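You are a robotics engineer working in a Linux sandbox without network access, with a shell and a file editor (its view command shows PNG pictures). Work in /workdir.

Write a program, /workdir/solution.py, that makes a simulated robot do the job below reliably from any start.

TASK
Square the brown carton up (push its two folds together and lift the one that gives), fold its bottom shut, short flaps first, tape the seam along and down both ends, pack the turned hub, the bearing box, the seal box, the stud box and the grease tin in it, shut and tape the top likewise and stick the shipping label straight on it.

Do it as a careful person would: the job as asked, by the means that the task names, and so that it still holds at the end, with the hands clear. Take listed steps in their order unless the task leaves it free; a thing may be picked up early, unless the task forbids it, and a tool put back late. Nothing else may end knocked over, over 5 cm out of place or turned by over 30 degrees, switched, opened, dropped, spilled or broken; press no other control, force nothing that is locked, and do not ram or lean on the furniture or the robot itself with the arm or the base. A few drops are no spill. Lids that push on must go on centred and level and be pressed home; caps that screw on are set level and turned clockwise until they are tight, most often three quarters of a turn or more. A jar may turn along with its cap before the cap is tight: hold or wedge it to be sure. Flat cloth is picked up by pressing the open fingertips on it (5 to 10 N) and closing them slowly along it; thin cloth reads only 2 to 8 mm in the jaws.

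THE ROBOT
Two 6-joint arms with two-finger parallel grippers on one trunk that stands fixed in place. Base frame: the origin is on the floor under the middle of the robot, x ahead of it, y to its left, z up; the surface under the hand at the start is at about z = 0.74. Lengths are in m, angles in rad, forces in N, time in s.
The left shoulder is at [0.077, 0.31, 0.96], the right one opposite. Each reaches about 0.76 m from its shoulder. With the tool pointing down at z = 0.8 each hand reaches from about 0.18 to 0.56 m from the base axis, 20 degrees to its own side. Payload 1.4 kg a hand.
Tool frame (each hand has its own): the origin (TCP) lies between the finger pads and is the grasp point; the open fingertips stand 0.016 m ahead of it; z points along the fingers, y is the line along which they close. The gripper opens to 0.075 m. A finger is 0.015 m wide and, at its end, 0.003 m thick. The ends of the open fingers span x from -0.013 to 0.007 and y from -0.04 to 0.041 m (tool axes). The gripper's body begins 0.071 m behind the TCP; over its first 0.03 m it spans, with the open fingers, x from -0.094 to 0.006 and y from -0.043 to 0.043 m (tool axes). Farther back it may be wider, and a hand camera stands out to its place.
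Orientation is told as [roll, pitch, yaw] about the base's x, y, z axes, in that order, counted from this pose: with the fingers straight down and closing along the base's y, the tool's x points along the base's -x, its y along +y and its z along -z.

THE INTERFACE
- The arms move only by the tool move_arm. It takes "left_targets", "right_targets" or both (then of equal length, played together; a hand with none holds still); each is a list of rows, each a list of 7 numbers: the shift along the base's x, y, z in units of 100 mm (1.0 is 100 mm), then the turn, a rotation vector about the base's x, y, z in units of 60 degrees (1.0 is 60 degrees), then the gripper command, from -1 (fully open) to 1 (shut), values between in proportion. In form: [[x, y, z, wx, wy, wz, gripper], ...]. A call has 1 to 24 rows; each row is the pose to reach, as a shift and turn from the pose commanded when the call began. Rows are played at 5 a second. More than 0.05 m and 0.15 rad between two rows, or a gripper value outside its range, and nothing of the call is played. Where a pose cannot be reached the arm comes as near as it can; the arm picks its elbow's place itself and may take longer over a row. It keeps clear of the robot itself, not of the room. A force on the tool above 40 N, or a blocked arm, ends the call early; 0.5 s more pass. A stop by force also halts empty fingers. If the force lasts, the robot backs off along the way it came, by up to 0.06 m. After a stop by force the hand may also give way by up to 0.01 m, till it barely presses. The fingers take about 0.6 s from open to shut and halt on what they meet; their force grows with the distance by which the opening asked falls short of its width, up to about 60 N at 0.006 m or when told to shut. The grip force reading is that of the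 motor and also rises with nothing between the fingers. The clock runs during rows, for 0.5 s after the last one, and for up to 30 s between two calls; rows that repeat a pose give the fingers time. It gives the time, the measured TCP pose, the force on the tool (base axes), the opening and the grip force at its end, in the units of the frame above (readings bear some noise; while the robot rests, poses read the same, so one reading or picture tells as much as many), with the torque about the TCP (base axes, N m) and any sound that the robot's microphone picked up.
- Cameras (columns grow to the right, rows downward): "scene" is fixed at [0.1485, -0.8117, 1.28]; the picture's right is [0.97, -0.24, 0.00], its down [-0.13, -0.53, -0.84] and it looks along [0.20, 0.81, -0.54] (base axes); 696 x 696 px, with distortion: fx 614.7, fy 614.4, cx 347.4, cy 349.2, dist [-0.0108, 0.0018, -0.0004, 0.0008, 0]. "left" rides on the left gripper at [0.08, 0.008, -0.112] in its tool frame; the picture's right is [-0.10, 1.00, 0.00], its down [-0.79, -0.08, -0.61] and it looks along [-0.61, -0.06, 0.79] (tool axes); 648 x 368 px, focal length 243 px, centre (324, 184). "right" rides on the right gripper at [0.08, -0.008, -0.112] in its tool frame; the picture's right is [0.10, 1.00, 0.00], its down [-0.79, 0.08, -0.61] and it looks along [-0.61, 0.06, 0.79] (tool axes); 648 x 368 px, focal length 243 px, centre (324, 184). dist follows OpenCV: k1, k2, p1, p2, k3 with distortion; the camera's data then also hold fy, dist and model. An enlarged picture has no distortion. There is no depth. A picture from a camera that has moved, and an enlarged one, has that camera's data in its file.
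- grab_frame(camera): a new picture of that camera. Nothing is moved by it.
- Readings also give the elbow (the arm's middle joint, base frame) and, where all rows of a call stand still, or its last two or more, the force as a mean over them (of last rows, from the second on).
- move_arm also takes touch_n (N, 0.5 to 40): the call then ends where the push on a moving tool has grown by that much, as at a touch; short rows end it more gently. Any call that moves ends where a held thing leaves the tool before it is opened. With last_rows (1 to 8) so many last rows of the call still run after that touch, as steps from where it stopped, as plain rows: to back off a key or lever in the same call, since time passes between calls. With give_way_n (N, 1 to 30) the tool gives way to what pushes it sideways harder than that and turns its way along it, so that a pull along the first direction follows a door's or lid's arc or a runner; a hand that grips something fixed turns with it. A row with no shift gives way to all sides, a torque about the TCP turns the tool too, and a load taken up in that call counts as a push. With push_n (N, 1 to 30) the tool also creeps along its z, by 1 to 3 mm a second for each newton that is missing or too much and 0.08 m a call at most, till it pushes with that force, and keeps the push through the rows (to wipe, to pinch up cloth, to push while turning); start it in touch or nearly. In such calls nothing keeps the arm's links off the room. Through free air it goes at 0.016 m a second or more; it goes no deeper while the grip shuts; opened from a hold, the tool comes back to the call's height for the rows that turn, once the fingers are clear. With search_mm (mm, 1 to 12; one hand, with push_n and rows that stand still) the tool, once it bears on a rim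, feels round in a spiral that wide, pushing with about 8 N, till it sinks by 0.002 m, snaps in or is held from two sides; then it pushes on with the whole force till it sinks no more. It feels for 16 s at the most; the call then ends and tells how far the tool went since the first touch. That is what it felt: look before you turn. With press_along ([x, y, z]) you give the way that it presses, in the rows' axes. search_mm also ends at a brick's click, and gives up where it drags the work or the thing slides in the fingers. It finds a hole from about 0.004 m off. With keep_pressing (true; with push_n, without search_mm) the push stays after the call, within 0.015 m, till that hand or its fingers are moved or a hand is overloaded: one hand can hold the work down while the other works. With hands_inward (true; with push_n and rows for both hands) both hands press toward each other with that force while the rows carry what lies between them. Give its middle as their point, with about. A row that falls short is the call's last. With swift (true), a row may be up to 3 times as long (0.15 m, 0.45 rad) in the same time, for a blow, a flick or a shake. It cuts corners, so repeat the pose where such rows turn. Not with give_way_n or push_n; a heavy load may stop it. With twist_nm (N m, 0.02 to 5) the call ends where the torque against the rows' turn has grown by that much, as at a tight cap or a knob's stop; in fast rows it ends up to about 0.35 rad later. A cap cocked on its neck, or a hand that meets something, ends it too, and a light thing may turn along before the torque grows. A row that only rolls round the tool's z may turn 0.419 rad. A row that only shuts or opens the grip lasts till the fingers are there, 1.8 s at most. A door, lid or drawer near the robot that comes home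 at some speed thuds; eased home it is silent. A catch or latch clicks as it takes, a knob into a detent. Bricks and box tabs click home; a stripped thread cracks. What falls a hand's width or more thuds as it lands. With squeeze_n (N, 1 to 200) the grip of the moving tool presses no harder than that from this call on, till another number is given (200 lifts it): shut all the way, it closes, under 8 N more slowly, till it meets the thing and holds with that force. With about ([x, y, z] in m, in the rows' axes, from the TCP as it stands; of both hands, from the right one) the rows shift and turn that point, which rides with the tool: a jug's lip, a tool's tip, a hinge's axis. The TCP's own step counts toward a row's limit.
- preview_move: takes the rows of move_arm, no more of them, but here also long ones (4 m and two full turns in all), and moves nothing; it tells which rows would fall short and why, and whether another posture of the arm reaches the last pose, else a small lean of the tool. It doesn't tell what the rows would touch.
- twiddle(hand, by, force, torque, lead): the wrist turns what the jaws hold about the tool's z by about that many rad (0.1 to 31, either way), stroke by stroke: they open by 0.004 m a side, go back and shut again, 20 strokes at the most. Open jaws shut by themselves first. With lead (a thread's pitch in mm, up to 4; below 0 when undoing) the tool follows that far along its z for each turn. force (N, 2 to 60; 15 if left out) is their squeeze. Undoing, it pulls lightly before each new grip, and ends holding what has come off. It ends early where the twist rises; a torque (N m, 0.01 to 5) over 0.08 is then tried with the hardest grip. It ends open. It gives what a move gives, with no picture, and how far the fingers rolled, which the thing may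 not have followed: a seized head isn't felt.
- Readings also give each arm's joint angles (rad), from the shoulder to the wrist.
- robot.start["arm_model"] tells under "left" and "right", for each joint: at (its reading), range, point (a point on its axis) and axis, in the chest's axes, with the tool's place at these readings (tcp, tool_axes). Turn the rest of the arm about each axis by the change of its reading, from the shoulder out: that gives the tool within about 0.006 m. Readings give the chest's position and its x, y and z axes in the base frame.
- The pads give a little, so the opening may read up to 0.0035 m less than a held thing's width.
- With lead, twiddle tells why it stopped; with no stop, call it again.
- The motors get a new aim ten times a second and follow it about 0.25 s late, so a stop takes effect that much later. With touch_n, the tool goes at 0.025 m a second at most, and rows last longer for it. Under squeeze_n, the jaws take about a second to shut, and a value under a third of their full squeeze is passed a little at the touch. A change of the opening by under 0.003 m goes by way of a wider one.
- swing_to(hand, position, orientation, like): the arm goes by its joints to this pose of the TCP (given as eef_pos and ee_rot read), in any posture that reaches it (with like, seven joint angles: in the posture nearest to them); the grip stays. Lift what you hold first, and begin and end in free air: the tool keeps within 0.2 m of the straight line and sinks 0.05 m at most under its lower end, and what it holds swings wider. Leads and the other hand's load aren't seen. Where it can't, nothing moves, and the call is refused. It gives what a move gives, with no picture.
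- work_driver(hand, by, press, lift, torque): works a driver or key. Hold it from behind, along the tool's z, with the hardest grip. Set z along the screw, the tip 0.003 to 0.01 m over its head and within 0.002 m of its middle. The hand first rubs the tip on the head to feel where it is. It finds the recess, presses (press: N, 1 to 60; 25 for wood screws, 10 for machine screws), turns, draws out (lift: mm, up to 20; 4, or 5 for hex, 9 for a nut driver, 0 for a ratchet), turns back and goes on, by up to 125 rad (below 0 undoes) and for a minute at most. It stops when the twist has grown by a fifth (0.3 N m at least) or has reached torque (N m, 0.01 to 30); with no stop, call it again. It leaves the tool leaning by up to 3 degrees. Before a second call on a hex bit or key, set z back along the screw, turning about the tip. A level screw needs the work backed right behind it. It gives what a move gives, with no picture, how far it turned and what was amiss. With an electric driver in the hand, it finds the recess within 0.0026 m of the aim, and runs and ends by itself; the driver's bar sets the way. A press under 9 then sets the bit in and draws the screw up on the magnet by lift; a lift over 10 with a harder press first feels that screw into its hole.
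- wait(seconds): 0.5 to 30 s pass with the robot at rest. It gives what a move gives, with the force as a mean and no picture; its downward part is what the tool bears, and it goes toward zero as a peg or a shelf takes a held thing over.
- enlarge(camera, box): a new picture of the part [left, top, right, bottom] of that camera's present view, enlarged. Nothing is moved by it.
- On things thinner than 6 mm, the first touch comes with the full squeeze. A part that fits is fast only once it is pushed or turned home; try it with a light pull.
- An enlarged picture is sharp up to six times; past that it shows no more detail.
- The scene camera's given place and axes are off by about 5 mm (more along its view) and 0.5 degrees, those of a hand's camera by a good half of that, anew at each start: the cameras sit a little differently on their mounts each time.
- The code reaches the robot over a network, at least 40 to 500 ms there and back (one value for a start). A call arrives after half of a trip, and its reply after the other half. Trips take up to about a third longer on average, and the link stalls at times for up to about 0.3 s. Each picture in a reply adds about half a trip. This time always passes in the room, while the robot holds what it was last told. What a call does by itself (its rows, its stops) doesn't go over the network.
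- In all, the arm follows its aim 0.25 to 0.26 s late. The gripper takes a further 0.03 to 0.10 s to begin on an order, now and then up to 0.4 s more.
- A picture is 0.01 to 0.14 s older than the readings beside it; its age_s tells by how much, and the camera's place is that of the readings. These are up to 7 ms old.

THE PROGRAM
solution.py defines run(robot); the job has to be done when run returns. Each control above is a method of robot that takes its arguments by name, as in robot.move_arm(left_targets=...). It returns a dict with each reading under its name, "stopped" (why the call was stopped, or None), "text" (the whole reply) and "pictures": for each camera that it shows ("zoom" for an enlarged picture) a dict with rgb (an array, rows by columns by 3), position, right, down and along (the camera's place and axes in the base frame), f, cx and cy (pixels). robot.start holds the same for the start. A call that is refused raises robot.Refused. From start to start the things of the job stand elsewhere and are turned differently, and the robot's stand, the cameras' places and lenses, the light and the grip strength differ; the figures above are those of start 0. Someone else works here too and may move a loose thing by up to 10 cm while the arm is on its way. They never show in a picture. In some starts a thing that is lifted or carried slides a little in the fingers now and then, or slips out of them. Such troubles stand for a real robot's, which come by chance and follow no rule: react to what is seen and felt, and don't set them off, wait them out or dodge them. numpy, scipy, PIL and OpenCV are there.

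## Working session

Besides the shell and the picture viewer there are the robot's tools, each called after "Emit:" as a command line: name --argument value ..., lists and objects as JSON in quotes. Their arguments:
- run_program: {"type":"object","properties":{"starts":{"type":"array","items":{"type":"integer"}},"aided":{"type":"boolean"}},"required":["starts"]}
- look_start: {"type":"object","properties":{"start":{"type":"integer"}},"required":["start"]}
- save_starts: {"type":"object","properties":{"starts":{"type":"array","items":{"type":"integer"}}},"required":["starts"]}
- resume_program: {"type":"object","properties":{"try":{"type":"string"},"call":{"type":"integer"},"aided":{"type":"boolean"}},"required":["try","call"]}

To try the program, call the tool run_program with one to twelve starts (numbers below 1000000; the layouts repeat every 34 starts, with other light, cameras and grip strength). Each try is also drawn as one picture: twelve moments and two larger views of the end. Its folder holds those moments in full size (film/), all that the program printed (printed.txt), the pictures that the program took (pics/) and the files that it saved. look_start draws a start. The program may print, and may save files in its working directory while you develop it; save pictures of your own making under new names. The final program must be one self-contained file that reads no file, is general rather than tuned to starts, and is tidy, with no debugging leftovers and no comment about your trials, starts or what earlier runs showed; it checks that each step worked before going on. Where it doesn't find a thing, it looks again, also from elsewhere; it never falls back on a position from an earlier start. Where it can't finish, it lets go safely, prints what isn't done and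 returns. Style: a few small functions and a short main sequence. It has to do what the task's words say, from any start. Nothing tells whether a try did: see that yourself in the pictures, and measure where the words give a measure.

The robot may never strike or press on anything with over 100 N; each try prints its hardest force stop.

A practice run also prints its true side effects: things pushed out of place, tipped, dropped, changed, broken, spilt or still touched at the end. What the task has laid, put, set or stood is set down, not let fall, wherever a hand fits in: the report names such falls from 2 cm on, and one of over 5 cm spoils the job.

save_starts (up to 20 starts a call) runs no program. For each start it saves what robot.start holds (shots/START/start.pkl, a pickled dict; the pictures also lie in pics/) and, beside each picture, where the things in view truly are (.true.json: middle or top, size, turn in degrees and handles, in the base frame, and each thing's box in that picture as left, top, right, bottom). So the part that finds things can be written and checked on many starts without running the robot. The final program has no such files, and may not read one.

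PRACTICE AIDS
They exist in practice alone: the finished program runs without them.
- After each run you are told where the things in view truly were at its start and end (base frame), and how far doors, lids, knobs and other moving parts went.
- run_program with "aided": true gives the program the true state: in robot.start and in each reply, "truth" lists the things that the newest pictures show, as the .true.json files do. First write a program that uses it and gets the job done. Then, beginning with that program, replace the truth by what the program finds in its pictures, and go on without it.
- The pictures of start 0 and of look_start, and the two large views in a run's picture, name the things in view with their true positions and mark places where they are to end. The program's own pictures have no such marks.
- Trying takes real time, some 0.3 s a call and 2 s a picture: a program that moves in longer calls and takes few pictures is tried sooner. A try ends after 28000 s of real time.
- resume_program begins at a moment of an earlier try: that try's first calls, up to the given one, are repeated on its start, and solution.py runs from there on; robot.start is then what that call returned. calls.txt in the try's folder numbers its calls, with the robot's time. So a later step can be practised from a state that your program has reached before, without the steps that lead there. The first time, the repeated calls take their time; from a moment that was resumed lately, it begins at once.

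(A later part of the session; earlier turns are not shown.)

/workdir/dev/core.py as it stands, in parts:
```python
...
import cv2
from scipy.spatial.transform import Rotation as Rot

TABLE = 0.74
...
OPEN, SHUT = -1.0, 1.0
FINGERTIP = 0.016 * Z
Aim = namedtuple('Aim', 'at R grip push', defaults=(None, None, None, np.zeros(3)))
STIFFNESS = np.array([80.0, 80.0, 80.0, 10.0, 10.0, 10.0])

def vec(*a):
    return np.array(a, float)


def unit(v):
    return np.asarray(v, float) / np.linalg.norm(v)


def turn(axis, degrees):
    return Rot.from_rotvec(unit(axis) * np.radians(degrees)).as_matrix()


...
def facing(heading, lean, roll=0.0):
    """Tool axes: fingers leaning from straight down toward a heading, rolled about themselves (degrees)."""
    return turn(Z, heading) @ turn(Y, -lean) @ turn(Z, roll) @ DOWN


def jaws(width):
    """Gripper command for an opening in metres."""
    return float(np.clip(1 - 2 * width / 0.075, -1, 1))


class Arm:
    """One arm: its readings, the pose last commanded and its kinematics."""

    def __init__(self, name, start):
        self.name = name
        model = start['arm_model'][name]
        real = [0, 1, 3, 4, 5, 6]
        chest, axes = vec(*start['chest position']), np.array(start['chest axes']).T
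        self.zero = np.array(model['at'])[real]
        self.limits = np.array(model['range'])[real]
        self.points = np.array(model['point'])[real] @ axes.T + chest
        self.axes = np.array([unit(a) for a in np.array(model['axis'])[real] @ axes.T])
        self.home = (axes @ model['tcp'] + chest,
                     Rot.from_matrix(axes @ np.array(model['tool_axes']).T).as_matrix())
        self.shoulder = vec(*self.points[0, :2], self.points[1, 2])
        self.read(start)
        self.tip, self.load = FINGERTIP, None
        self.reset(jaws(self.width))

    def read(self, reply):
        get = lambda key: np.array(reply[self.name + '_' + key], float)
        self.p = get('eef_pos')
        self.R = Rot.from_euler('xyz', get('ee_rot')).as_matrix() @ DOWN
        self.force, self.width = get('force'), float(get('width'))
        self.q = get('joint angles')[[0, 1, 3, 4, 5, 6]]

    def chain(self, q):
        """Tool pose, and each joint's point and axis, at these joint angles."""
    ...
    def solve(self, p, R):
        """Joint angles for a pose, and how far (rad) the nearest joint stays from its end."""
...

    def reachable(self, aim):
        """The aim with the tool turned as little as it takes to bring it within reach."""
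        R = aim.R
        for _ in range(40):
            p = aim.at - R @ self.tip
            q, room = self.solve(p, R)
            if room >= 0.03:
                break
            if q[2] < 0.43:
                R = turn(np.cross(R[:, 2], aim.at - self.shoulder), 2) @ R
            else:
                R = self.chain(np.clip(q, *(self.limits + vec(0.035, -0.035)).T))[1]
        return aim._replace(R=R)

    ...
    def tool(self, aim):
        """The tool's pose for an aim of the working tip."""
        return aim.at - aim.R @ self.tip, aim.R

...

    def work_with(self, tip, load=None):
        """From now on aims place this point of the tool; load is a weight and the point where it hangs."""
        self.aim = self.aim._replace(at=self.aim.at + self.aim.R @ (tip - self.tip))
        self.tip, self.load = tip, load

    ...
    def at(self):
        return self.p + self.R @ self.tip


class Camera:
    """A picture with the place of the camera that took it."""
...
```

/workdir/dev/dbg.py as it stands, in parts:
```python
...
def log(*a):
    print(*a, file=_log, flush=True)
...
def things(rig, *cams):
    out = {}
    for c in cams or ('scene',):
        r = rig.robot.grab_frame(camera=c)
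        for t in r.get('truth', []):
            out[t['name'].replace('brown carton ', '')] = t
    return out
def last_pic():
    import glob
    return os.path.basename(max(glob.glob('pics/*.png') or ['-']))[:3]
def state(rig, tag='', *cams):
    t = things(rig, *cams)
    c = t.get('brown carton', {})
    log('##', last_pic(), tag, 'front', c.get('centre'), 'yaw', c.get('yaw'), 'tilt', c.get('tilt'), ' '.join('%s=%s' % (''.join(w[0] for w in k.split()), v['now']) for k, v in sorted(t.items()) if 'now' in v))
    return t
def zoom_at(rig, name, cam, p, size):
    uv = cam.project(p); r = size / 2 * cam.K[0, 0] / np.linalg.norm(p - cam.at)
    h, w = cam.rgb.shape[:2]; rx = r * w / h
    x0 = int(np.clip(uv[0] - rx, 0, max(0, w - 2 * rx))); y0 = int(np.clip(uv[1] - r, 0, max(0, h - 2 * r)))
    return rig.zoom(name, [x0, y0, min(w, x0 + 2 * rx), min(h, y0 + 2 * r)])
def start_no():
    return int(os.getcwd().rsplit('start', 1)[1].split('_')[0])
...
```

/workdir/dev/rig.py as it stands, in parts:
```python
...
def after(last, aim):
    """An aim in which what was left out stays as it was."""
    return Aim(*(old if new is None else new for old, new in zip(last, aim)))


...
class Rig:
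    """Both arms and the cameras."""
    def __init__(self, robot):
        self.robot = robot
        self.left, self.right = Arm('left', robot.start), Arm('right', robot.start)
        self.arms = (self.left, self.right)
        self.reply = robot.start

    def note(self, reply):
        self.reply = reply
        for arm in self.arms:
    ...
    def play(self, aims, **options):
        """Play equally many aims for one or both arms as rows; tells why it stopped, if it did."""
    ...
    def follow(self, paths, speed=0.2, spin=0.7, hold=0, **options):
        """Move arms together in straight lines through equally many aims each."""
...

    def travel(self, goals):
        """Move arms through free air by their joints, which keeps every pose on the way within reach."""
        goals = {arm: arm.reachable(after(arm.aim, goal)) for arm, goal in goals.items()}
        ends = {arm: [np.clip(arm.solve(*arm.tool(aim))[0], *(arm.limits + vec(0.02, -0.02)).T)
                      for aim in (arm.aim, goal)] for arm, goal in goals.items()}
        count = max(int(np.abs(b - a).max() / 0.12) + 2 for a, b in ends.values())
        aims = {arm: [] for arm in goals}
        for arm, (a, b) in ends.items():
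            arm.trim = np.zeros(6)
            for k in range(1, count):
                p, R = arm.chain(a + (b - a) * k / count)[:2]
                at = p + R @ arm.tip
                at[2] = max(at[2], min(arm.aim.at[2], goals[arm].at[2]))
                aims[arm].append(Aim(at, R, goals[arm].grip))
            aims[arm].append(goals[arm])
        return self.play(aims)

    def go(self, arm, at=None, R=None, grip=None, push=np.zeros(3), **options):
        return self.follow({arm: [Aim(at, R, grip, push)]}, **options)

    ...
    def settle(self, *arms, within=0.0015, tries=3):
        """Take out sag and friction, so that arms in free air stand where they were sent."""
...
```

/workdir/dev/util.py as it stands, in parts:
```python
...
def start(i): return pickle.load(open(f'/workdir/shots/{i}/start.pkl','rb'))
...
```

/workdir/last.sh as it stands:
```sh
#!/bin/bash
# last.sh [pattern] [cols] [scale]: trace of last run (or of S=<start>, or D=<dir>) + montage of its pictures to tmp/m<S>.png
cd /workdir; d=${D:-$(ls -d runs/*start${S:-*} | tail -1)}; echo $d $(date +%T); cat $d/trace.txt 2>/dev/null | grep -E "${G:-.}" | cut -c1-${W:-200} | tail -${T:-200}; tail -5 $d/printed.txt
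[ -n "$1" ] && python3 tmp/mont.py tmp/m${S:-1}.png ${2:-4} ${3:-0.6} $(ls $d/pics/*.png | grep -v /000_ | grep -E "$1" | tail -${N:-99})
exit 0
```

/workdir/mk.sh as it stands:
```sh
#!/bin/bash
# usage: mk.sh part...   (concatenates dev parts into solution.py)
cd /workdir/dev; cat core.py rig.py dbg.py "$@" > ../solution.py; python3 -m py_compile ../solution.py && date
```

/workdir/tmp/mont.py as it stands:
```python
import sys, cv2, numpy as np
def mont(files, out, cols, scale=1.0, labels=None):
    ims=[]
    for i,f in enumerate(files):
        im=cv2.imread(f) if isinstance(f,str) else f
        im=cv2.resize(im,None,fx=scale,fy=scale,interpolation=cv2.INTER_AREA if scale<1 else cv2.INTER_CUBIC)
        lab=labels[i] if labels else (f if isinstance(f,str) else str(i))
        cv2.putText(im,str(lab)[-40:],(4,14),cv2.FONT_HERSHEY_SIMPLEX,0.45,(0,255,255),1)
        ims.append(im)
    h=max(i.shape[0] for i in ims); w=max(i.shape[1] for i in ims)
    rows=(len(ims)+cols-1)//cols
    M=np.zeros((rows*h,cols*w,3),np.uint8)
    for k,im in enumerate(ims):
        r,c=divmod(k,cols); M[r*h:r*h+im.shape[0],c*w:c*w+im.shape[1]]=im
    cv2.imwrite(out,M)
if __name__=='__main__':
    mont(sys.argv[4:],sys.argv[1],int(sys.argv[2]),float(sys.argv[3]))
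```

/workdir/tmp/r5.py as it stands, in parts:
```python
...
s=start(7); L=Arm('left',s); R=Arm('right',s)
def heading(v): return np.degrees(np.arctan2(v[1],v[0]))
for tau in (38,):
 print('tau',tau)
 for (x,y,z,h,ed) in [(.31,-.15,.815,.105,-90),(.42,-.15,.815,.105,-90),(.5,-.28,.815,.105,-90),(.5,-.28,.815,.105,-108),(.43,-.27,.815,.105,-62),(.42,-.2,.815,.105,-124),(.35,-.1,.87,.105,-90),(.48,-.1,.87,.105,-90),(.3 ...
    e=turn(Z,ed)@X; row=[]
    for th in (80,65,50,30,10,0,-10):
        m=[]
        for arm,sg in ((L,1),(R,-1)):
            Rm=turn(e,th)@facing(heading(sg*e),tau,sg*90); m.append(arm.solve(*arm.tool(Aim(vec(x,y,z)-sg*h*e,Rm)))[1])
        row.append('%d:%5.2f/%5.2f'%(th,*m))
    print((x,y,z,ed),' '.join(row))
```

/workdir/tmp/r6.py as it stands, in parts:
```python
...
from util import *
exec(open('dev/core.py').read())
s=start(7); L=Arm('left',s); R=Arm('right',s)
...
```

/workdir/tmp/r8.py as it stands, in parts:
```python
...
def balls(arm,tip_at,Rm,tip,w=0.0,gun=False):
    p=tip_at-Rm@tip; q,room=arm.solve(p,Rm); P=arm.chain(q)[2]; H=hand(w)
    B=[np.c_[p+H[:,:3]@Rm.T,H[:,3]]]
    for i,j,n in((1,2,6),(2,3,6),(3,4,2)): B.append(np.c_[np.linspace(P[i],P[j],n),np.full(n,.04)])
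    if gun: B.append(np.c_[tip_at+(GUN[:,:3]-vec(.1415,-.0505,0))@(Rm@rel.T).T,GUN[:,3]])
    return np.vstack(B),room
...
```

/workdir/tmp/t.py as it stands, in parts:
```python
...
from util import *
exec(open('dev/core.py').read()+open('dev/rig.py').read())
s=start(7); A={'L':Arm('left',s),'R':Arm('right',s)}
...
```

```bash
cd /workdir
python3 - <<'E'
import re
s=open('dev/core.py').read()
s=s.replace("""STIFFNESS =""","""Block = namedtuple('Block', 'at R half')
STIFFNESS =""")
s=s.replace('''def jaws(width):''','''def heading(v):
    return np.degrees(np.arctan2(v[1], v[0]))


def sincos(degrees):
    return np.sin(np.radians(degrees)), np.cos(np.radians(degrees))


def gap(balls, blocks):
    """The least distance between balls (x, y, z, radius) and blocks."""
    return min((np.linalg.norm(np.maximum(np.abs((balls[:, :3] - b.at) @ b.R) - b.half, 0), axis=1)
                - balls[:, 3]).min() for b in blocks)


class Spot:
    """A place on the table with a heading: u runs along it (a), v to its left (n), z up."""

    def __init__(self, at, degrees):
        self.at, self.heading, self.R = vec(at[0], at[1], TABLE), float(degrees), turn(Z, degrees)
        self.a, self.n = self.R[:, 0], self.R[:, 1]

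    def __call__(self, u=0.0, v=0.0, z=0.0):
        return self.at + self.R @ (u, v, z)

    def block(self, size, u=0.0, v=0.0):
        return Block(self(u, v, size[2] / 2), self.R, vec(*size) / 2)

    def toward(self, other, share):
        return Spot(self.at + share * (other.at - self.at), self.heading + share * (other.heading - self.heading))


def jaws(width):''')
s=s.replace('''class Arm:
''','''def hand_balls(width):
    """Balls that fill a hand, in its own axes; the last two are the fingertips."""
    body = [(-0.044, 0, -0.167, 0.038), (-0.044, 0, -0.125, 0.034), (0.08, 0, -0.112, 0.019), (0.035, 0, -0.112, 0.012)]
    body += [(x, y, -0.086, 0.02) for x in (-0.077, -0.044, -0.011) for y in (-0.026, 0.026)]
    fingers = ((-0.055, -0.055, 0.016), (-0.012, -0.05, 0.016), (-0.03, -0.03, 0.012), (-0.006, -0.02, 0.011),
               (-0.003, 0.008, 0.008))
    return np.array(body + [(x, side * max(width / 2 - r / 2, 0.003), z, r) for x, z, r in fingers for side in (1, -1)])


class Arm:
''')
s=s.replace("self.tip, self.load = FINGERTIP, None\n","self.tip, self.load, self.held = FINGERTIP, None, np.zeros((0, 4))\n")
s=s.replace('''    def reachable(self''','''    def balls(self, q, grip):
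        """Balls that fill the arm and what it holds; the last two are the fingertips."""
        p, R, points, _ = self.chain(q)
        links = np.vstack([np.linspace(points[2], points[3], 5), np.linspace(points[3], points[4], 3)[1:]])
        hand = np.vstack([self.held, hand_balls(0.0375 * (1 - grip))])
        return np.vstack([np.c_[links, np.full(len(links), 0.04)], np.c_[p + hand[:, :3] @ R.T, hand[:, 3]]])

    def reachable(self''')
s=s.replace('''    def work_with(self, tip, load=None):
        """From now on aims place this point of the tool; load is a weight and the point where it hangs."""
        self.aim = self.aim._replace(at=self.aim.at + self.aim.R @ (tip - self.tip))
        self.tip, self.load = tip, load''','''    def work_with(self, tip, load=None, held=()):
        """From now on aims place this point of the tool; load is a weight and where it hangs, held its balls."""
        self.aim = self.aim._replace(at=self.aim.at + self.aim.R @ (tip - self.tip))
        self.tip, self.load, self.held = tip, load, np.reshape(held, (-1, 4))''')
s=s.replace("from scipy.spatial.transform","from scipy.sparse.csgraph import shortest_path\nfrom scipy.spatial.transform")
open('dev/core.py','w').write(s)

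s=open('dev/rig.py').read()
a=s.index('    def travel('); b=s.index('    def go(')
s=s[:a]+'''    def others(self, but=()):
        return [block for name, block in self.blocks.items() if name not in but]

    def ease(self, arm, aim, blocks):
        """How freely an arm stands at an aim: the room of its joints (rad) or of its body (dm), whichever is less."""
        q, room = arm.solve(*arm.tool(aim))
        return room if room < 0 else min(room, 10 * gap(arm.balls(q, aim.grip)[:-2], blocks))

    def easiest(self, ways, enough=0.2):
        """Of several ways (name, arm, aims, blocks for each aim), the first easy enough or else the easiest."""
        best, found = -np.inf, None
        for name, arm, aims, blocks in ways:
            least = enough
            for aim, near in zip(aims, blocks):
                least = min(least, self.ease(arm, aim, near))
                if least <= best:
                    break
            if least > best:
                best, found = least, name
            if best >= enough:
                break
        return found, best

    def route(self, arm, goal):
        """Joint angles that lead an arm round the known things and the other arm to a goal."""
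        other = self.arms[arm is self.left]
        blocks = self.others() + [Block(b[:3], np.eye(3), np.full(3, b[3])) for b in other.balls(other.q, SHUT)[2:12]]
        ends = (arm.aim, goal)
        vias = [arm.reachable(aim._replace(at=aim.at + up * Z - back * aim.R[:, 2]))
                for aim in ends for up, back in ((0.05, 0), (0.11, 0), (0.18, 0), (0.02, 0.06), (0.1, 0.08))]
        vias += [Aim(arm.shoulder + (x, y, 0.08), facing(np.degrees(np.arctan2(y, x)), 35))
                 for x, y in ((0.36, 0), (0.3, -0.2), (0.3, 0.2))]
        nodes = np.array([np.clip(arm.solve(*arm.tool(aim))[0], *(arm.limits + vec(0.02, -0.02)).T)
                          for aim in (*ends, *vias)])
        room = lambda q: gap(arm.balls(q, goal.grip), blocks)
        need = np.minimum([room(q) - 0.003 for q in nodes[:2]], 0.025)
        cost = np.linalg.norm((nodes[:, None] - nodes) * (2, 2, 2, 1, 1, 0.5), axis=2) + 0.2
        tried = set()
        while True:
            before = shortest_path(cost, indices=1, return_predecessors=True)[1]
            way = [0]
            while way[-1] != 1:
                way.append(before[way[-1]])
            fresh = [leg for leg in zip(way, way[1:]) if leg not in tried]
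            if not fresh:
                return nodes[way]
            for i, j in fresh:
                tried |= {(i, j), (j, i)}
                steps = np.linspace(nodes[i], nodes[j], int(cost[i, j] / 0.1) + 2)
                wanted = np.min([need[k] + 0.06 * np.linalg.norm(steps - nodes[k], axis=1) for k in (0, 1)], axis=0)
                lack = (np.minimum(wanted, 0.025) - [room(q) for q in steps]).max()
                cost[i, j] = cost[j, i] = cost[i, j] + 2000 * max(lack, 0)

    def travel(self, goals):
        """Move arms through free air by their joints, which keeps every pose on the way within reach."""
        aims = {}
        for arm, goal in goals.items():
            goal = arm.reachable(after(arm.aim, goal))
            way = self.route(arm, goal)
            poses = [arm.chain(q)[:2] for a, b in zip(way, way[1:])
                     for q in np.linspace(a, b, int(np.abs((b - a) * (1.4, 1.4, 1.4, 1, 1, 1)).max() / 0.12) + 2)[1:]]
            aims[arm] = [Aim(p + R @ arm.tip, R, goal.grip) for p, R in poses[:-1]] + [goal]
            arm.trim = np.zeros(6)
        count = max(map(len, aims.values()))
        return self.play({arm: part + part[-1:] * (count - len(part)) for arm, part in aims.items()})

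'''+s[b:]
s=s.replace("        self.reply = robot.start\n","""        self.reply = robot.start
        self.blocks = {'table': Block(vec(0.6, 0, TABLE - 0.1), np.eye(3), vec(0.4, 1, 0.1)),
                       'bench': Block(vec(0, 0, 0.79), np.eye(3), vec(0.15, 0.48, 0.09))}
""")
open('dev/rig.py','w').write(s.rstrip()+'\n\n\n')
E
cat > dev/truth.py <<'E'


# ---- aided stand-ins for the eyes (development only) ----
EDGES=[.216,.21,.33,.296,.288,.316,.32,.296,.308,.224,.288,.288,.28,.236,.22,.308,.22,.32,.30,.224,.32,.24,.316,.264,.316,.32,.268,.26,.32,.316,.32,.296,.288,.264]
def wrap(d,about,period): return (d-about+period/2)%period-period/2+about
def seen(rig,name):
    for c in ('scene','left','right'):
        t=things(rig,c)
        if name in t: return t
    return {}
def survey(rig):
    rig.edge=EDGES[start_no()%34]
    rig.blocks['table']=Block(vec(rig.edge+.4,0,TABLE-.1),np.eye(3),vec(.4,1,.1))
    rig.blocks['card']=Block(vec(rig.edge+.43,-.2,TABLE+.15),np.eye(3),vec(.1,.3,.15))
    t=things(rig,'scene','left','right')
    l=t['shipping label']; rig.label=Spot(l['centre'],wrap(l['yaw']+90,0,180))
    rig.blocks['feeder']=rig.label.block((.15,.12,.078),.025)
    rig.goods={}
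    for k in GOODS:
        if k in t: note_good(rig,k,Spot(t[k]['centre'],t[k]['yaw']))
def note_good(rig,k,spot):
    rig.goods[k]=spot; rig.blocks[k]=spot.block(GOODS[k])
def see_good(rig,arm,k):
    t=things(rig,arm.name)
    if k not in t: t=seen(rig,k)
    log('good',k,t.get(k))
    if k in t: note_good(rig,k,Spot(t[k]['centre'],t[k]['yaw']))
    return rig.goods[k]
def see_gun(rig):
    t=things(rig,'right').get('red tape gun'); log('gun',t)
    return t and Spot(t['centre'],t['yaw'])
def see_box(rig,state_,guess,tag=''):
    t=seen(rig,'brown carton'); c=t['brown carton']
    log('##',last_pic(),tag or state_,'front',c.get('centre'),'yaw',c.get('yaw'),'tilt',c.get('tilt'),' '.join('%s=%s'%(''.join(w[0] for w in k.split()),v['now']) for k,v in sorted(t.items()) if 'now' in v))
    s=Spot(c['centre'],wrap(c['yaw'],guess.heading,180))
    th=[v['now'] if 'back' not in k else 180-v['now'] for k,v in t.items() if k.endswith('wall')]; sn,co=sincos(th[0] if th else 90)
    if state_=='lying': s=Spot(s(-.0735*co),s.heading)
    if state_=='down': s=Spot(s(-.0735*co,.0735*sn),s.heading)
    if state_=='up':
        sg=np.sign((guess.at-s.at)@s.n); s=Spot(s(0,.0735*sg),s.heading)
    log('   box',s.at[:2],s.heading,'off',((s.at-guess.at)@guess.R*1000)[:2].round(),round(s.heading-guess.heading))
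    rig.box=s; rig.blocks['carton']=carton_block(s,state_)
    return s
def shot(rig,tag,p,size=.45):
    log('shot',last_pic(),tag); zoom_at(rig,'scene',Camera(rig.robot.start['pictures']['scene']),p,size)
def flaps(rig,tag): state(rig,tag)
E
cat > dev/box.py <<'E'
GOODS = {'turned hub': (0.052, 0.052, 0.03), 'bearing box': (0.052, 0.052, 0.02), 'seal box': (0.052, 0.052, 0.022),
         'stud box': (0.07, 0.042, 0.028), 'grease tin': (0.05, 0.05, 0.026)}
LONG, WIDE, HIGH, FLAP = 0.21, 0.15, 0.091, 0.075
MIDDLE = {'lying': 0.075, 'down': 0.1205, 'up': 0.0495}


def carton_block(spot, stance):
    if stance == 'flat':
        return spot.block((0.36, 0.242, 0.014), 0.075)
    if stance == 'lying':
        return spot.block((LONG + 0.02, 0.242, WIDE))
    return spot.block((LONG + 0.01, WIDE + 0.01, MIDDLE[stance] + 0.1205))


def park(rig, *arms):
    rig.travel({arm: Aim(arm.shoulder + (0.3, 0.2 * arm.shoulder[1], 0.06), facing(0, 20), OPEN) for arm in arms})


def drag_flat(rig, flat, goal):
    """Slide the flat carton under two fingertips."""
    L, R = rig.arms
    holds = {L: (-0.06, facing(-50, 35)), R: (0.17, facing(15, 25))}
    pull = lambda u: 2.5 * unit(goal(u) - flat(u))
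    aims = lambda spot, z, press=0, drag=0: {
        arm: Aim(spot(u, 0, z), faced, SHUT, drag * pull(u) - press * Z) for arm, (u, faced) in holds.items()}
    both = lambda steps, **how: rig.follow({arm: [step[arm] for step in steps] for arm in holds}, **how)
    rig.travel(aims(flat, 0.06))
    both([aims(flat, 0.03)])
    rig.settle(L, R)
    both([aims(flat, 0.013), aims(flat, 0.013, 6)], speed=0.06, hold=1)
    both([aims(flat.toward(goal, s), 0.013, 6, 1) for s in np.linspace(0, 1, 6)], speed=0.07, hold=1)
    both([aims(goal, 0.013, 6), aims(goal, 0.016), aims(goal, 0.07)], speed=0.1)


def square(rig, flat):
    """Pin the front flap's lip with the left hand; the right pushes the right fold in, up and over."""
    L, R = rig.arms
    a, n = flat.a, flat.n
    lip, fold = flat(0.02, -0.137), flat(0.275, -0.02)
    rig.travel({L: Aim(lip + 0.08 * Z, facing(flat.heading + 90, 30, -90), SHUT),
                R: Aim(fold + 0.08 * Z, facing(flat.heading + 175, 35, -90), SHUT)})
    rig.follow({L: [Aim(lip + 0.02 * Z)], R: [Aim(fold + 0.02 * Z)]}, speed=0.1)
    rig.settle(L, R)
    rig.follow({L: [Aim(lip, push=-2 * Z)], R: [Aim(fold, push=-2 * Z)]}, speed=0.03, hold=1)
    lip[2], fold[2] = L.at[2], R.at[2]
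    rig.go(R, fold + 0.01 * Z)
    floor = lip[2]
    for _ in range(3):
        rig.go(L, lip + 0.02 * Z)
        rig.go(L, lip + 0.004 * Z, speed=0.03)
        rig.settle(L, within=0.001)
        rig.go(L, lip + 0.025 * n + 0.005 * Z, speed=0.03)
        lip = vec(*L.at[:2], floor)
        rig.go(L, lip + 0.002 * Z, push=-13 * Z, speed=0.03, spin=0.15, hold=1)
        if L.at[2] < floor + 0.004:
            break
        lip = lip - 0.015 * n
        rig.go(L, L.at + 0.01 * Z)
    flat = see_box(rig, 'flat', flat)
    a, n, fold = flat.a, flat.n, flat(0.275, -0.025, fold[2] - TABLE)
    rig.go(R, fold + 0.01 * Z)
    rig.go(R, fold, push=-Z, speed=0.04)
    rig.go(R, fold - 0.024 * a, push=-2 * a - Z, speed=0.04, hold=1)
    hinge = R.at - 0.148 * a
    arc = lambda angle, r: hinge + r * (sincos(angle)[0] * Z + sincos(angle)[1] * a)
    rig.follow({R: [Aim(arc(angle, 0.148), push=Z - 2 * a) for angle in range(5, 61, 5)]}, speed=0.08)
    rig.follow({R: [Aim(arc(angle, 0.135), push=-2 * a) for angle in range(70, 141, 10)]}, speed=0.1, hold=1)
    rig.robot.wait(seconds=5)
    rig.follow({R: [Aim(arc(angle, 0.135)) for angle in range(130, 69, -10)] + [Aim(arc(60, 0.15))]}, speed=0.08)
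    rig.follow({L: [Aim(L.at + 0.01 * Z), Aim(L.at + 0.05 * Z - 0.05 * n)],
                R: [Aim(arc(60, 0.16)), Aim(arc(60, 0.2))]}, speed=0.1)
    return see_box(rig, 'lying', flat)


def carry(rig, box, stance, goal, ending, roll=0, above=0.0, force=7.0):
    """Clamp the end walls, lift the carton, roll it about its length and set it down at the goal.

    The left hand's two fingertips turn the carton; the right hand's tip is the pivot."""
    L, R = rig.arms
    quarter = {'lying': 0, 'down': 90, 'up': -90}[stance]
    low, high = MIDDLE[stance] + above, MIDDLE[ending] + above * sincos(roll)[1]

    def place(share):
        spot = box.toward(goal, np.clip(1.5 * share - 0.25, 0, 1))
        turned = roll * np.clip(1.25 * share - 0.125, 0, 1)
        swept = abs(roll) / 90 * 0.022 * np.sin(np.pi * share) + (0.012 + abs(roll) / 9000) * (0 < share < 1)
        return spot, turned, low + (high - low) * share + swept

    def aim(arm, style, share, away=0.0, press=0.0):
        spot, turned, z = place(share)
        if arm is L:
            faced = turn(spot.a, style[1] - turned) @ facing(spot.heading, style[0])
            return Aim(spot(-LONG / 2 - away, 0, z), faced, jaws(0.05), press * spot.a)
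        return Aim(spot(LONG / 2 + away, 0, z), facing(*style), SHUT, -press * spot.a)

    shares = np.linspace(0, 1, 9 + abs(roll) // 10)
    marks = [(0, 0.035), (1, 0.035)] + [(share, 0) for share in np.linspace(0, 1, 7)]
    near = [rig.others('carton') + [Block(place(s)[0](0, 0, place(s)[2]), place(s)[0].R, vec(0.098, 0.14, 0.14))]
            for s, _ in marks]
    middle = (box.heading + goal.heading) / 2 + 180
    styles = {L: [(lean, spin) for lean in (65, 75, 55, 88) for spin in sorted(range(-120, 121, 10), key=abs)],
              R: [(middle - off, lean, spin) for off in (0, 15, 30, 45, 60) for lean in (60, 50, 70)
                  for spin in (0, -45, 45, -90, 90)]}
    style = {}
    for arm in rig.arms:
        style[arm], ease = rig.easiest(((s, arm, [aim(arm, s, *m) for m in marks], near) for s in styles[arm]))
        log('carry', arm.name, style[arm], '%.2f' % ease)  # DEV
    both = lambda steps, **how: rig.follow({arm: [aim(arm, style[arm], *s) for s in steps] for arm in rig.arms}, **how)
    rig.travel({arm: aim(arm, style[arm], 0, 0.035) for arm in rig.arms})
    both([(0, 0.02)])
    rig.settle(L, R)
    both([(0, 0.002), (0, 0, force)], speed=0.04, hold=1)
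    shot(rig, 'clamp', box(0, 0, .1))  # DEV
    both([(share, 0, force) for share in shares[1:len(shares) // 2]], speed=0.1, spin=0.5)
    shot(rig, 'mid', box(0, 0, .1))  # DEV
    both([(share, 0, force) for share in shares[len(shares) // 2:]], speed=0.1, spin=0.5, hold=1)
    shot(rig, 'down', goal(0, 0, .1))  # DEV
    both([(1, 0.002), (1, 0.035)], speed=0.05)
    return see_box(rig, ending, goal)


E
cat > dev/e.py <<'E'
def run(robot):
    rig=Rig(robot); L,R=rig.arms; survey(rig)
    flat=see_box(rig,'flat',Spot((.4,-.2),-90))
    goal=Spot((rig.edge+.15,flat.at[1]),-90)
    drag_flat(rig,flat,goal); flat=see_box(rig,'flat',goal)
    box=square(rig,flat)
    S=Spot((rig.edge+.12,-.2),-50)
    box=carry(rig,box,'lying',Spot(S.at,-75),'down',90)
    box=carry(rig,box,'down',S,'down',0)
    park(rig,L,R); shot(rig,'end',S(0,0,.1))
E
./mk.sh truth.py box.py e.py
```

```text
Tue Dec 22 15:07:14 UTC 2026
```

Emit:
run_program --starts '[0,7,25]' --aided true

```text
start 0: the program ran to its end; ended at 89 s after 60 calls; force stops 0; side effects: none; picture: runs/030_start0/film.png
truly, at the start (base frame, m): brown carton middle [0.311, -0.149, 0.742], turned -84.0 degrees; turned hub middle [0.426, 0.008, 0.755], turned 162.0 degrees; brown carton inside top [0.272, -0.153, 0.818], turned -84.0 degrees; bearing box middle [0.262, 0.051, 0.75], turned 85.0 degrees; seal box middle [0.43, 0.105, 0.751], turned -66.0 degrees; stud box middle [0.301, 0.24, 0.754], turned -14.0 degrees; grease tin middle [0.476, 0.255, 0.753], turned 0.0 degrees; shipping label middle [0.532, 0.105, 0.815], turned -76.0 degrees; brown carton left bottom flap middle [0.229, -0.127, 0.748], turned to 0.0 degrees (shut 90.0, open 0.0); brown carton left wall middle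 [0.308, -0.119, 0.748], turned to 2.0 degrees (shut 90.0, open 0.0); brown carton front bottom flap middle [0.228, -0.158, 0.742], turned to 0.0 degrees (shut 90.0, open 0.0); brown carton left top flap middle [0.388, -0.111, 0.748], turned to 0.0 degrees (shut 90.0, open 0.0); brown carton front top flap middle [0.395, -0.14, 0.742], turned to 0.0 degrees (shut 90.0, open 0.0); brown carton back bottom flap middle [0.244, -0.307, 0.751], turned to 0.0 degrees (shut 90.0, open 0.0); brown carton back wall middle [0.327, -0.298, 0.751], turned to 178.0 degrees (shut 90.0, open 0.0); brown carton right bottom flap middle [0.251, -0.336, 0.744], turned to -0.0 degrees (shut 90.0, open 0.0)
truly, at the end (base frame, m): brown carton middle [0.361, -0.15, 0.742], turned -93.0 degrees; turned hub middle [0.426, 0.008, 0.755], turned 162.0 degrees; brown carton inside top [0.321, -0.148, 0.818], turned -93.0 degrees; bearing box middle [0.262, 0.051, 0.75], turned 85.0 degrees; seal box middle [0.43, 0.105, 0.751], turned -66.0 degrees; stud box middle [0.301, 0.24, 0.754], turned -14.0 degrees; grease tin middle [0.476, 0.255, 0.753], turned 0.0 degrees; shipping label middle [0.532, 0.105, 0.815], turned -76.0 degrees; brown carton left bottom flap middle [0.283, -0.115, 0.748], turned to 0.0 degrees (shut 90.0, open 0.0); brown carton front bottom flap middle [0.277, -0.145, 0.742], turned to 0.1 degrees (shut 90.0, open 0.0); brown carton back top flap middle [0.437, -0.304, 0.751], turned to 0.0 degrees (shut 90.0, open 0.0); brown carton back wall middle [0.353, -0.299, 0.751], turned to 178.0 degrees (shut 90.0, open 0.0); brown carton right top flap middle [0.432, -0.333, 0.744], turned to 0.0 degrees (shut 90.0, open 0.0); brown carton left wall middle [0.363, -0.119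, 0.748], turned to 2.0 degrees (shut 90.0, open 0.0); brown carton right wall middle [0.352, -0.33, 0.744], turned to 2.0 degrees (shut 90.0, open 0.0); brown carton back bottom flap middle [0.27, -0.295, 0.751], turned to 0.0 degrees (shut 90.0, open 0.0)
truly, parts that move: brown carton left bottom flap turns from 90 (shut) to 0 (open) degrees: 0 at the start, 0 to 0 on the way, 0 at the end; brown carton left wall turns from 90 (shut) to 0 (open) degrees: 2 at the start, 2 to 2 on the way, 2 at the end; brown carton front bottom flap turns from 90 (shut) to 0 (open) degrees: 0 at the start, 0 to 0.1 on the way, 0.1 at the end; brown carton left top flap turns from 90 (shut) to 0 (open) degrees: 0 at the start, 0 to 0 on the way, 0 at the end; brown carton front top flap turns from 90 (shut) to 0 (open) degrees: 0 at the start, 0 to 0.1 on the way, 0.1 at the end; brown carton back bottom flap turns from 90 (shut) to 0 (open) degrees: 0 at the start, 0 to 0 on the way, 0 at the end; brown carton back wall turns from 90 (shut) to 0 (open) degrees: 178 at the start, 178 to 178 on the way, 178 at the end; brown carton right bottom flap turns from 90 (shut) to 0 (open) degrees: -0 at the start, -0 to -0 on the way, 0 at the end

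start 7: the program ran to its end; ended at 108 s after 66 calls; force stops 0; side effects: none; picture: runs/030_start7/film.png
truly, at the start (base frame, m): brown carton middle [0.45, -0.125, 0.742], turned -90.0 degrees; turned hub middle [0.49, 0.199, 0.755], turned 74.0 degrees; brown carton inside top [0.41, -0.125, 0.818], turned -90.0 degrees; bearing box middle [0.346, 0.024, 0.75], turned 169.0 degrees; seal box middle [0.321, 0.172, 0.751], turned 34.0 degrees; stud box middle [0.478, 0.04, 0.754], turned -144.0 degrees; grease tin middle [0.338, 0.253, 0.753], turned -25.0 degrees; shipping label middle [0.568, 0.11, 0.815], turned -90.0 degrees; brown carton left bottom flap middle [0.37, -0.095, 0.748], turned to 0.0 degrees (shut 90.0, open 0.0); brown carton front bottom flap middle [0.366, -0.125, 0.742], turned to 0.0 degrees (shut 90.0, open 0.0); brown carton left wall middle [0.45, -0.095, 0.748], turned to 2.0 degrees (shut 90.0, open 0.0); brown carton back bottom flap middle [0.366, -0.275, 0.751], turned to 0.0 degrees (shut 90.0, open 0.0); brown carton right bottom flap middle [0.37, -0.305, 0.744], turned to -0.0 degrees (shut 90.0, open 0.0); brown carton back wall middle [0.45, -0.275, 0.751], turned to 178.0 degrees (shut 90.0, open 0.0); brown carton left top flap middle [0.53, -0.095, 0.748], turned to 0.0 degrees (shut 90.0, open 0.0); brown carton front top flap middle [0.534, -0.125, 0.742], turned to 0.0 degrees (shut 90.0, open 0.0)
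truly, at the end (base frame, m): brown carton middle [0.463, -0.129, 0.742], turned -94.0 degrees; turned hub middle [0.49, 0.199, 0.755], turned 74.0 degrees; brown carton inside top [0.424, -0.126, 0.819], turned -94.0 degrees; bearing box middle [0.346, 0.024, 0.75], turned 169.0 degrees; seal box middle [0.321, 0.172, 0.751], turned 34.0 degrees; stud box middle [0.478, 0.04, 0.754], turned -144.0 degrees; grease tin middle [0.338, 0.253, 0.753], turned -25.0 degrees; shipping label middle [0.568, 0.11, 0.815], turned -90.0 degrees; brown carton right bottom flap middle [0.372, -0.303, 0.744], turned to -0.0 degrees (shut 90.0, open 0.0); brown carton back bottom flap middle [0.37, -0.273, 0.751], turned to 0.0 degrees (shut 90.0, open 0.0); brown carton right wall middle [0.452, -0.309, 0.744], turned to 2.0 degrees (shut 90.0, open 0.0); brown carton back wall middle [0.454, -0.278, 0.751], turned to 178.0 degrees (shut 90.0, open 0.0); brown carton right top flap middle [0.531, -0.314, 0.744], turned to -0.0 degrees (shut 90.0, open 0.0); red tape gun middle [0.485, -0.52, 0.769], turned 9.0 degrees; brown carton back top flap middle [0.537, -0.284, 0.751], turned to 0.0 degrees (shut 90.0, open 0.0); brown carton front bottom flap middle [0.38, -0.123, 0.742], turned to -0.1 degrees (shut 90.0, open 0.0)
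truly, parts that move: brown carton left bottom flap turns from 90 (shut) to 0 (open) degrees: 0 at the start, 0 to 0.3 on the way, 0.3 at the end; brown carton front bottom flap turns from 90 (shut) to 0 (open) degrees: 0 at the start, -0.1 to 0.1 on the way, -0.1 at the end; brown carton left wall turns from 90 (shut) to 0 (open) degrees: 2 at the start, 2 to 2 on the way, 2 at the end; brown carton back bottom flap turns from 90 (shut) to 0 (open) degrees: 0 at the start, 0 to 0 on the way, 0 at the end; brown carton right bottom flap turns from 90 (shut) to 0 (open) degrees: -0 at the start, -0 to -0 on the way, -0 at the end; brown carton back wall turns from 90 (shut) to 0 (open) degrees: 178 at the start, 178 to 178 on the way, 178 at the end; brown carton left top flap turns from 90 (shut) to 0 (open) degrees: 0 at the start, 0 to 0 on the way, 0 at the end; brown carton front top flap turns from 90 (shut) to 0 (open) degrees: 0 at the start, 0 to 0 on the way, 0 at the end

start 25: the program ran to its end; ended at 95 s after 60 calls; force stops 0; side effects: none; picture: runs/030_start25/film.png
truly, at the start (base frame, m): brown carton middle [0.458, -0.148, 0.742], turned -90.0 degrees; turned hub middle [0.463, 0.252, 0.755], turned 162.0 degrees; brown carton inside top [0.418, -0.148, 0.818], turned -90.0 degrees; bearing box middle [0.614, 0.219, 0.75], turned 138.0 degrees; seal box middle [0.363, 0.161, 0.751], turned 166.0 degrees; stud box middle [0.463, 0.052, 0.754], turned -57.0 degrees; grease tin middle [0.339, 0.003, 0.753], turned -130.0 degrees; shipping label middle [0.604, 0.104, 0.815], turned -95.0 degrees; brown carton left bottom flap middle [0.377, -0.118, 0.748], turned to 0.0 degrees (shut 90.0, open 0.0); brown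 carton front bottom flap middle [0.374, -0.149, 0.742], turned to 0.0 degrees (shut 90.0, open 0.0); brown carton left wall middle [0.457, -0.118, 0.748], turned to 2.0 degrees (shut 90.0, open 0.0); brown carton back bottom flap middle [0.375, -0.299, 0.751], turned to 0.0 degrees (shut 90.0, open 0.0); brown carton right bottom flap middle [0.379, -0.329, 0.744], turned to -0.0 degrees (shut 90.0, open 0.0); brown carton back wall middle [0.459, -0.298, 0.751], turned to 178.0 degrees (shut 90.0, open 0.0); brown carton left top flap middle [0.537, -0.117, 0.748], turned to 0.0 degrees (shut 90.0, open 0.0); brown carton right wall middle [0.459, -0.328, 0.744], turned to 2.0 degrees (shut 90.0, open 0.0)
truly, at the end (base frame, m): brown carton middle [0.389, -0.247, 0.861], turned -50.0 degrees; turned hub middle [0.463, 0.252, 0.755], turned 162.0 degrees; bearing box middle [0.614, 0.219, 0.75], turned 138.0 degrees; seal box middle [0.363, 0.161, 0.751], turned 166.0 degrees; stud box middle [0.463, 0.052, 0.754], turned -57.0 degrees; grease tin middle [0.339, 0.003, 0.753], turned -130.0 degrees; shipping label middle [0.604, 0.104, 0.815], turned -95.0 degrees; brown carton front bottom flap middle [0.389, -0.247, 0.945], turned to 0.1 degrees (shut 90.0, open 0.0); brown carton right bottom flap middle [0.516, -0.281, 0.941], turned to -0.0 degrees (shut 90.0, open 0.0); brown carton right wall middle [0.517, -0.28, 0.861], turned to 89.8 degrees (shut 90.0, open 0.0); brown carton left bottom flap middle [0.38, -0.117, 0.941], turned to 1.3 degrees (shut 90.0, open 0.0); brown carton back bottom flap middle [0.507, -0.149, 0.945], turned to 0.0 degrees (shut 90.0, open 0.0); brown carton front top flap middle [0.39, -0.247, 0.778], turned to 1.5 degrees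 (shut 90.0, open 0.0); brown carton left wall middle [0.38, -0.116, 0.861], turned to 89.8 degrees (shut 90.0, open 0.0); brown carton right top flap middle [0.516, -0.281, 0.782], turned to -0.0 degrees (shut 90.0, open 0.0); brown carton back wall middle [0.507, -0.149, 0.861], turned to 90.2 degrees (shut 90.0, open 0.0)
truly, parts that move: brown carton left bottom flap turns from 90 (shut) to 0 (open) degrees: 0 at the start, 0 to 1.4 on the way, 1.3 at the end; brown carton front bottom flap turns from 90 (shut) to 0 (open) degrees: 0 at the start, -0.1 to 0.1 on the way, 0.1 at the end; brown carton left wall turns from 90 (shut) to 0 (open) degrees: 2 at the start, 2 to 128.3 on the way, 89.8 at the end; brown carton back bottom flap turns from 90 (shut) to 0 (open) degrees: 0 at the start, 0 to 0 on the way, 0 at the end; brown carton right bottom flap turns from 90 (shut) to 0 (open) degrees: -0 at the start, -0 to -0 on the way, -0 at the end; brown carton back wall turns from 90 (shut) to 0 (open) degrees: 178 at the start, 45 to 178 on the way, 90.2 at the end; brown carton left top flap turns from 90 (shut) to 0 (open) degrees: 0 at the start, 0 to 0 on the way, 0 at the end; brown carton right wall turns from 90 (shut) to 0 (open) degrees: 2 at the start, 2 to 135 on the way, 89.8 at the end
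```

```bash
cd /workdir; S=0 ./last.sh | head -60 | tail -42;  S=7 ./last.sh | head -70 | tail -52
```

```text
R t16 at 327,-425,820 e 0,-2,0 d 0,0,0 F 0,0,0 w0.2  left hand out of reach, approached as far as the arm can:row 10 (row 10: the arm would meet the other arm; short by 0.005 m and 0.035 rad
L t17 at 227,-162,813 e 4,0,53 d 0,0,0 F 0,2,0 w0.1  left hand out of reach, approached as far as the arm can:row 1 (row 1: the arm would meet the robot's body; short by 0.011 m and 0.0 rad)
R t17 at 328,-427,802 e 2,-3,42 d 0,0,0 F 0,0,-1 w0.2  left hand out of reach, approached as far as the arm can:row 1 (row 1: the arm would meet the robot's body; short by 0.011 m and 0.0 rad)
R t18 at 324,-423,766 e -3,0,6 d 0,0,0 F 0,0,0 w0.2 
R t18 at 325,-423,761 e -2,0,1 d 0,0,0 F -1,0,0 w0.2 
R t19 at 327,-424,760 e 0,0,0 d 0,0,0 F -2,2,0 w0.2 
L t20 at 227,-163,813 e 4,0,73 d 0,0,0 F 0,0,0 w0.1  left hand out of reach, approached as far as the arm can:row 1 (row 1: the arm would meet the other arm; short by 0.005 m and 0.0 rad)
R t20 at 327,-424,760 e 1,0,20 d 0,0,0 F -1,0,0 w0.2  left hand out of reach, approached as far as the arm can:row 1 (row 1: the arm would meet the other arm; short by 0.005 m and 0.0 rad)
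R t21 at 326,-419,791 e 0,4,21 d 1,0,-1 F 2,-1,-1 w0.2 
L t22 at 227,-163,812 e 3,0,-20 d 0,0,0 F -1,0,1 w0.1  left hand out of reach, approached as far as the arm can:row 1 (row 1: the arm would meet the other arm; short by 0.021 m and 0.0 rad)
L t23 at 227,-162,812 e 3,0,-4 d 0,0,0 F 1,0,0 w0.1  left hand out of reach, approached as far as the arm can:row 1 (row 1: the arm would meet the other arm; short by 0.005 m and 0.0 rad)
L t24 at 249,-165,816 e 1,0,-1 d 0,0,0 F 0,0,0 w0.1 
L t25 at 245,-163,808 e -4,2,-7 d 0,1,0 F 0,0,0 w0.1  left hand out of reach, approached as far as the arm can:row 3 (row 3: the arm would meet the robot's body; short by 0.004 m and 0.017 ra
## 027 flat front [0.361, -0.15, 0.742] yaw -93.0 tilt 0 bbf=0.0 btf=0.0 bw=178.0 fbf=0.1 lbf=0.0 lw=2.0 rbf=0.0 rw=2.0
   box [ 0.361 -0.15 ] -93.0 off [0. 0.] 0
R t26 at 323,-419,793 e 2,4,23 d 1,0,-1 F 1,-1,-1 w0.2 
R t27 at 325,-420,784 e 3,3,24 d 1,0,-1 F 0,0,1 w0.2 
R t29 at 321,-386,784 e -2,13,24 d 3,1,-1 F 1,0,0 w0.2 
R t32 at 326,-300,941 e 1,12,29 d 4,1,-1 F 0,0,-1 w0.2 
R t36 at 336,-123,903 e 2,12,33 d 3,0,0 F 0,0,0 w0.2 
R t46 at 326,-307,939 e 2,6,26 d 1,0,-1 F -2,2,-1 w0.2 
L t47 at 228,-158,821 e 33,2,-36 d 1,0,0 F 0,1,-1 w0.1  left hand out of reach, approached as far as the arm can:row 3 (row 3: the arm would meet the other arm; short by 0.009 m and 0.0 rad)
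R t47 at 325,-321,965 e 1,17,9 d 1,0,-1 F -1,0,0 w0.2  left hand out of reach, approached as far as the arm can:row 3 (row 3: the arm would meet the other arm; short by 0.009 m and 0.0 rad)
## 039 lying front [0.361, -0.15, 0.742] yaw -93.0 tilt 0 bbf=0.0 bw=178.0 fbf=0.1 lbf=0.0 ltf=0.0 lw=2.0 rbf=0.0 rw=2.0
   box [ 0.365 -0.077] -93.0 off [-73.  -0.] 0
carry left (65, 10) 0.20
carry right (81.0, 50, -90) 0.20
L t48 at 237,-159,832 e -137,-260,-48 d 60,-19,24 F 2,1,0 w49.5  left hand out of reach, approached as far as the arm can:row 1 (row 1: the arm would meet the other arm; short by 0.04 m and 0.052 rad)
R t48 at 326,-321,967 e -31,-105,152 d -13,2,0 F -2,0,0 w0.2  left hand out of reach, approached as far as the arm can:row 1 (row 1: the arm would meet the other arm; short by 0.04 m and 0.052 rad) ri
L t51 at 358,48,813 e -14,0,-2 d 0,-1,-1 F 0,-1,0 w49.4 
R t51 at 359,-204,815 e 0,-3,0 d 0,0,0 F 0,0,1 w0.2 
L t52 at 368,47,815 e -3,-1,0 d 0,0,-1 F -2,0,0 w49.4 
R t52 at 357,-203,814 e -1,-2,-1 d 0,0,0 F 0,0,0 w0.2 
L t52 at 371,47,816 e 0,-1,1 d 0,0,0 F -1,1,0 w49.4 
R t52 at 357,-200,815 e -1,2,0 d 0,0,0 F 0,0,0 w0.2 
R t53 at 360,-200,815 e 2,1,0 d 0,0,0 F 2,-1,-1 w0.2 
L t56 at 364,13,828 e -6,-15,13 d -3,-1,-4 F 1,0,1 w49.4 
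R t56 at 357,-165,825 e -2,17,10 d 4,1,1 F 0,0,0 w0.2 
shot 039 clamp
L t59 at 347,-39,893 e 5,-11,12 d -3,-4,-1 F -1,0,0 w49.4 
R t59 at 354,-216,895 e -8,22,15 d 5,2,0 F 0,1,-1 w0.2 
shot 047 mid
   box [ 0.451 -0.126] -90.0 off [1. 5.] 0
L t18 at 312,-146,821 e -2,0,1 d -1,0,0 F -1,1,0 w0.2 
R t18 at 432,-401,821 e 1,0,1 d 0,0,0 F -2,2,0 w0.2 
L t19 at 314,-148,763 e 0,-2,3 d -1,0,0 F 0,0,0 w0.2 
R t19 at 432,-403,764 e 1,-2,4 d 0,0,0 F -2,1,0 w0.2 
L t20 at 314,-146,761 e 0,0,1 d 0,0,0 F -1,0,1 w0.2 
R t20 at 431,-403,759 e 0,-2,-1 d 0,0,0 F 4,-2,-1 w0.2 
R t21 at 432,-399,758 e 1,2,-2 d 0,0,0 F 3,-2,0 w0.2 
R t21 at 430,-400,759 e -1,1,-1 d 0,0,0 F -2,1,0 w0.2 
L t23 at 313,-144,745 e -1,2,5 d 0,0,0 F -1,-2,4 w0.2 
R t23 at 432,-398,751 e 1,3,11 d 1,0,0 F -2,1,8 w0.2 
R t24 at 430,-397,758 e -1,4,-3 d 1,0,0 F 1,-1,-1 w0.2 
L t25 at 313,-141,755 e -1,5,-10 d 1,0,0 F -2,3,0 w0.2 
L t26 at 315,-145,751 e 1,1,2 d 0,0,0 F 0,-4,0 w0.2 
L t27 at 314,-144,746 e 0,2,-3 d 0,0,0 F 1,1,1 w0.2 
L t28 at 314,-146,747 e 0,0,-1 d 0,0,0 F -2,3,0 w0.2 
L t28 at 315,-146,748 e 1,0,0 d 0,0,0 F 0,2,0 w0.2 
L t30 at 337,-146,750 e -2,0,0 d 0,0,0 F 0,2,-1 w0.2 
L t33 at 334,-147,745 e -3,-1,-2 d 0,1,0 F 0,-2,14 w0.2 
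## 033 flat front [0.463, -0.129, 0.742] yaw -94.0 tilt 0 bbf=0.0 bw=178.0 fbf=-0.1 lbf=0.3 lw=2.0 rbf=-0.0 rw=2.0
   box [ 0.463 -0.129] -94.0 off [ 3. 12.] -4
R t34 at 417,-397,758 e -2,5,-3 d 1,1,0 F 2,-2,-1 w0.2 
R t35 at 419,-399,754 e 0,3,3 d 0,0,0 F -3,2,5 w0.2 
R t37 at 420,-381,749 e -1,-4,-1 d 1,0,0 F 0,-3,2 w0.2 
R t40 at 426,-297,882 e 1,10,4 d 2,1,-1 F 2,-1,0 w0.2 
R t44 at 437,-122,843 e 0,8,7 d 2,0,0 F 0,0,0 w0.2 
R t54 at 425,-307,881 e 0,1,2 d 1,0,0 F -2,0,-1 w0.2 
L t56 at 286,-144,789 e 1,-1,-6 d 0,0,0 F 0,0,0 w0.2 
R t56 at 422,-331,925 e -1,3,2 d 1,0,0 F 0,0,-1 w0.2 
## 045 lying front [0.463, -0.129, 0.742] yaw -94.0 tilt 0 bbf=0.0 bw=178.0 fbf=-0.1 lbf=0.3 lw=2.0 rbf=-0.0 rtf=-0.0 rw=2.0
   box [ 0.468 -0.056] -94.0 off [-73.   0.] 0
carry left (55, 20) 0.16
carry right (80.5, 50, -90) 0.20
L t62 at 485,112,877 e 2,-1,4 d 0,0,0 F 0,1,0 w49.8 
R t62 at 462,-199,816 e 3,-4,1 d -1,0,0 F 0,0,0 w0.2 
L t63 at 478,85,818 e 1,1,3 d 0,0,0 F -2,0,2 w49.8 
R t63 at 462,-199,816 e 3,-4,1 d -1,0,0 F 0,0,1 w0.2 
L t64 at 476,68,818 e -1,-1,3 d 0,0,0 F 1,-1,1 w49.8 
R t64 at 460,-183,813 e 1,-3,-2 d 0,0,0 F 2,-1,0 w0.2 
L t64 at 477,71,814 e 0,2,-1 d 0,0,0 F -2,-1,1 w49.8 
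R t64 at 459,-182,814 e 0,-1,-1 d 0,0,0 F 3,-1,-1 w0.2 
L t65 at 477,69,814 e 0,0,-1 d 0,0,0 F -2,-1,0 w49.8 
L t68 at 467,20,831 e -8,-29,16 d -5,-1,-5 F 0,0,1 w49.8 
R t68 at 454,-139,826 e -6,22,11 d 4,1,2 F 0,0,0 w0.2 
shot 045 clamp
L t72 at 438,-40,896 e 2,-23,15 d -5,-3,-3 F -2,1,-1 w49.8 
R t72 at 444,-200,895 e -8,26,15 d 5,2,1 F 0,0,0 w0.2 
shot 054 mid
L t76 at 398,-112,865 e 9,-14,4 d 0,-5,1 F 0,0,0 w49.8 
R t76 at 432,-272,876 e -12,30,16 d 5,4,0 F 1,0,0 w0.2 
shot 056 down
L t78 at 382,-68,856 e 2,-3,-5 d 0,0,0 F 1,0,0 w49.8 
```

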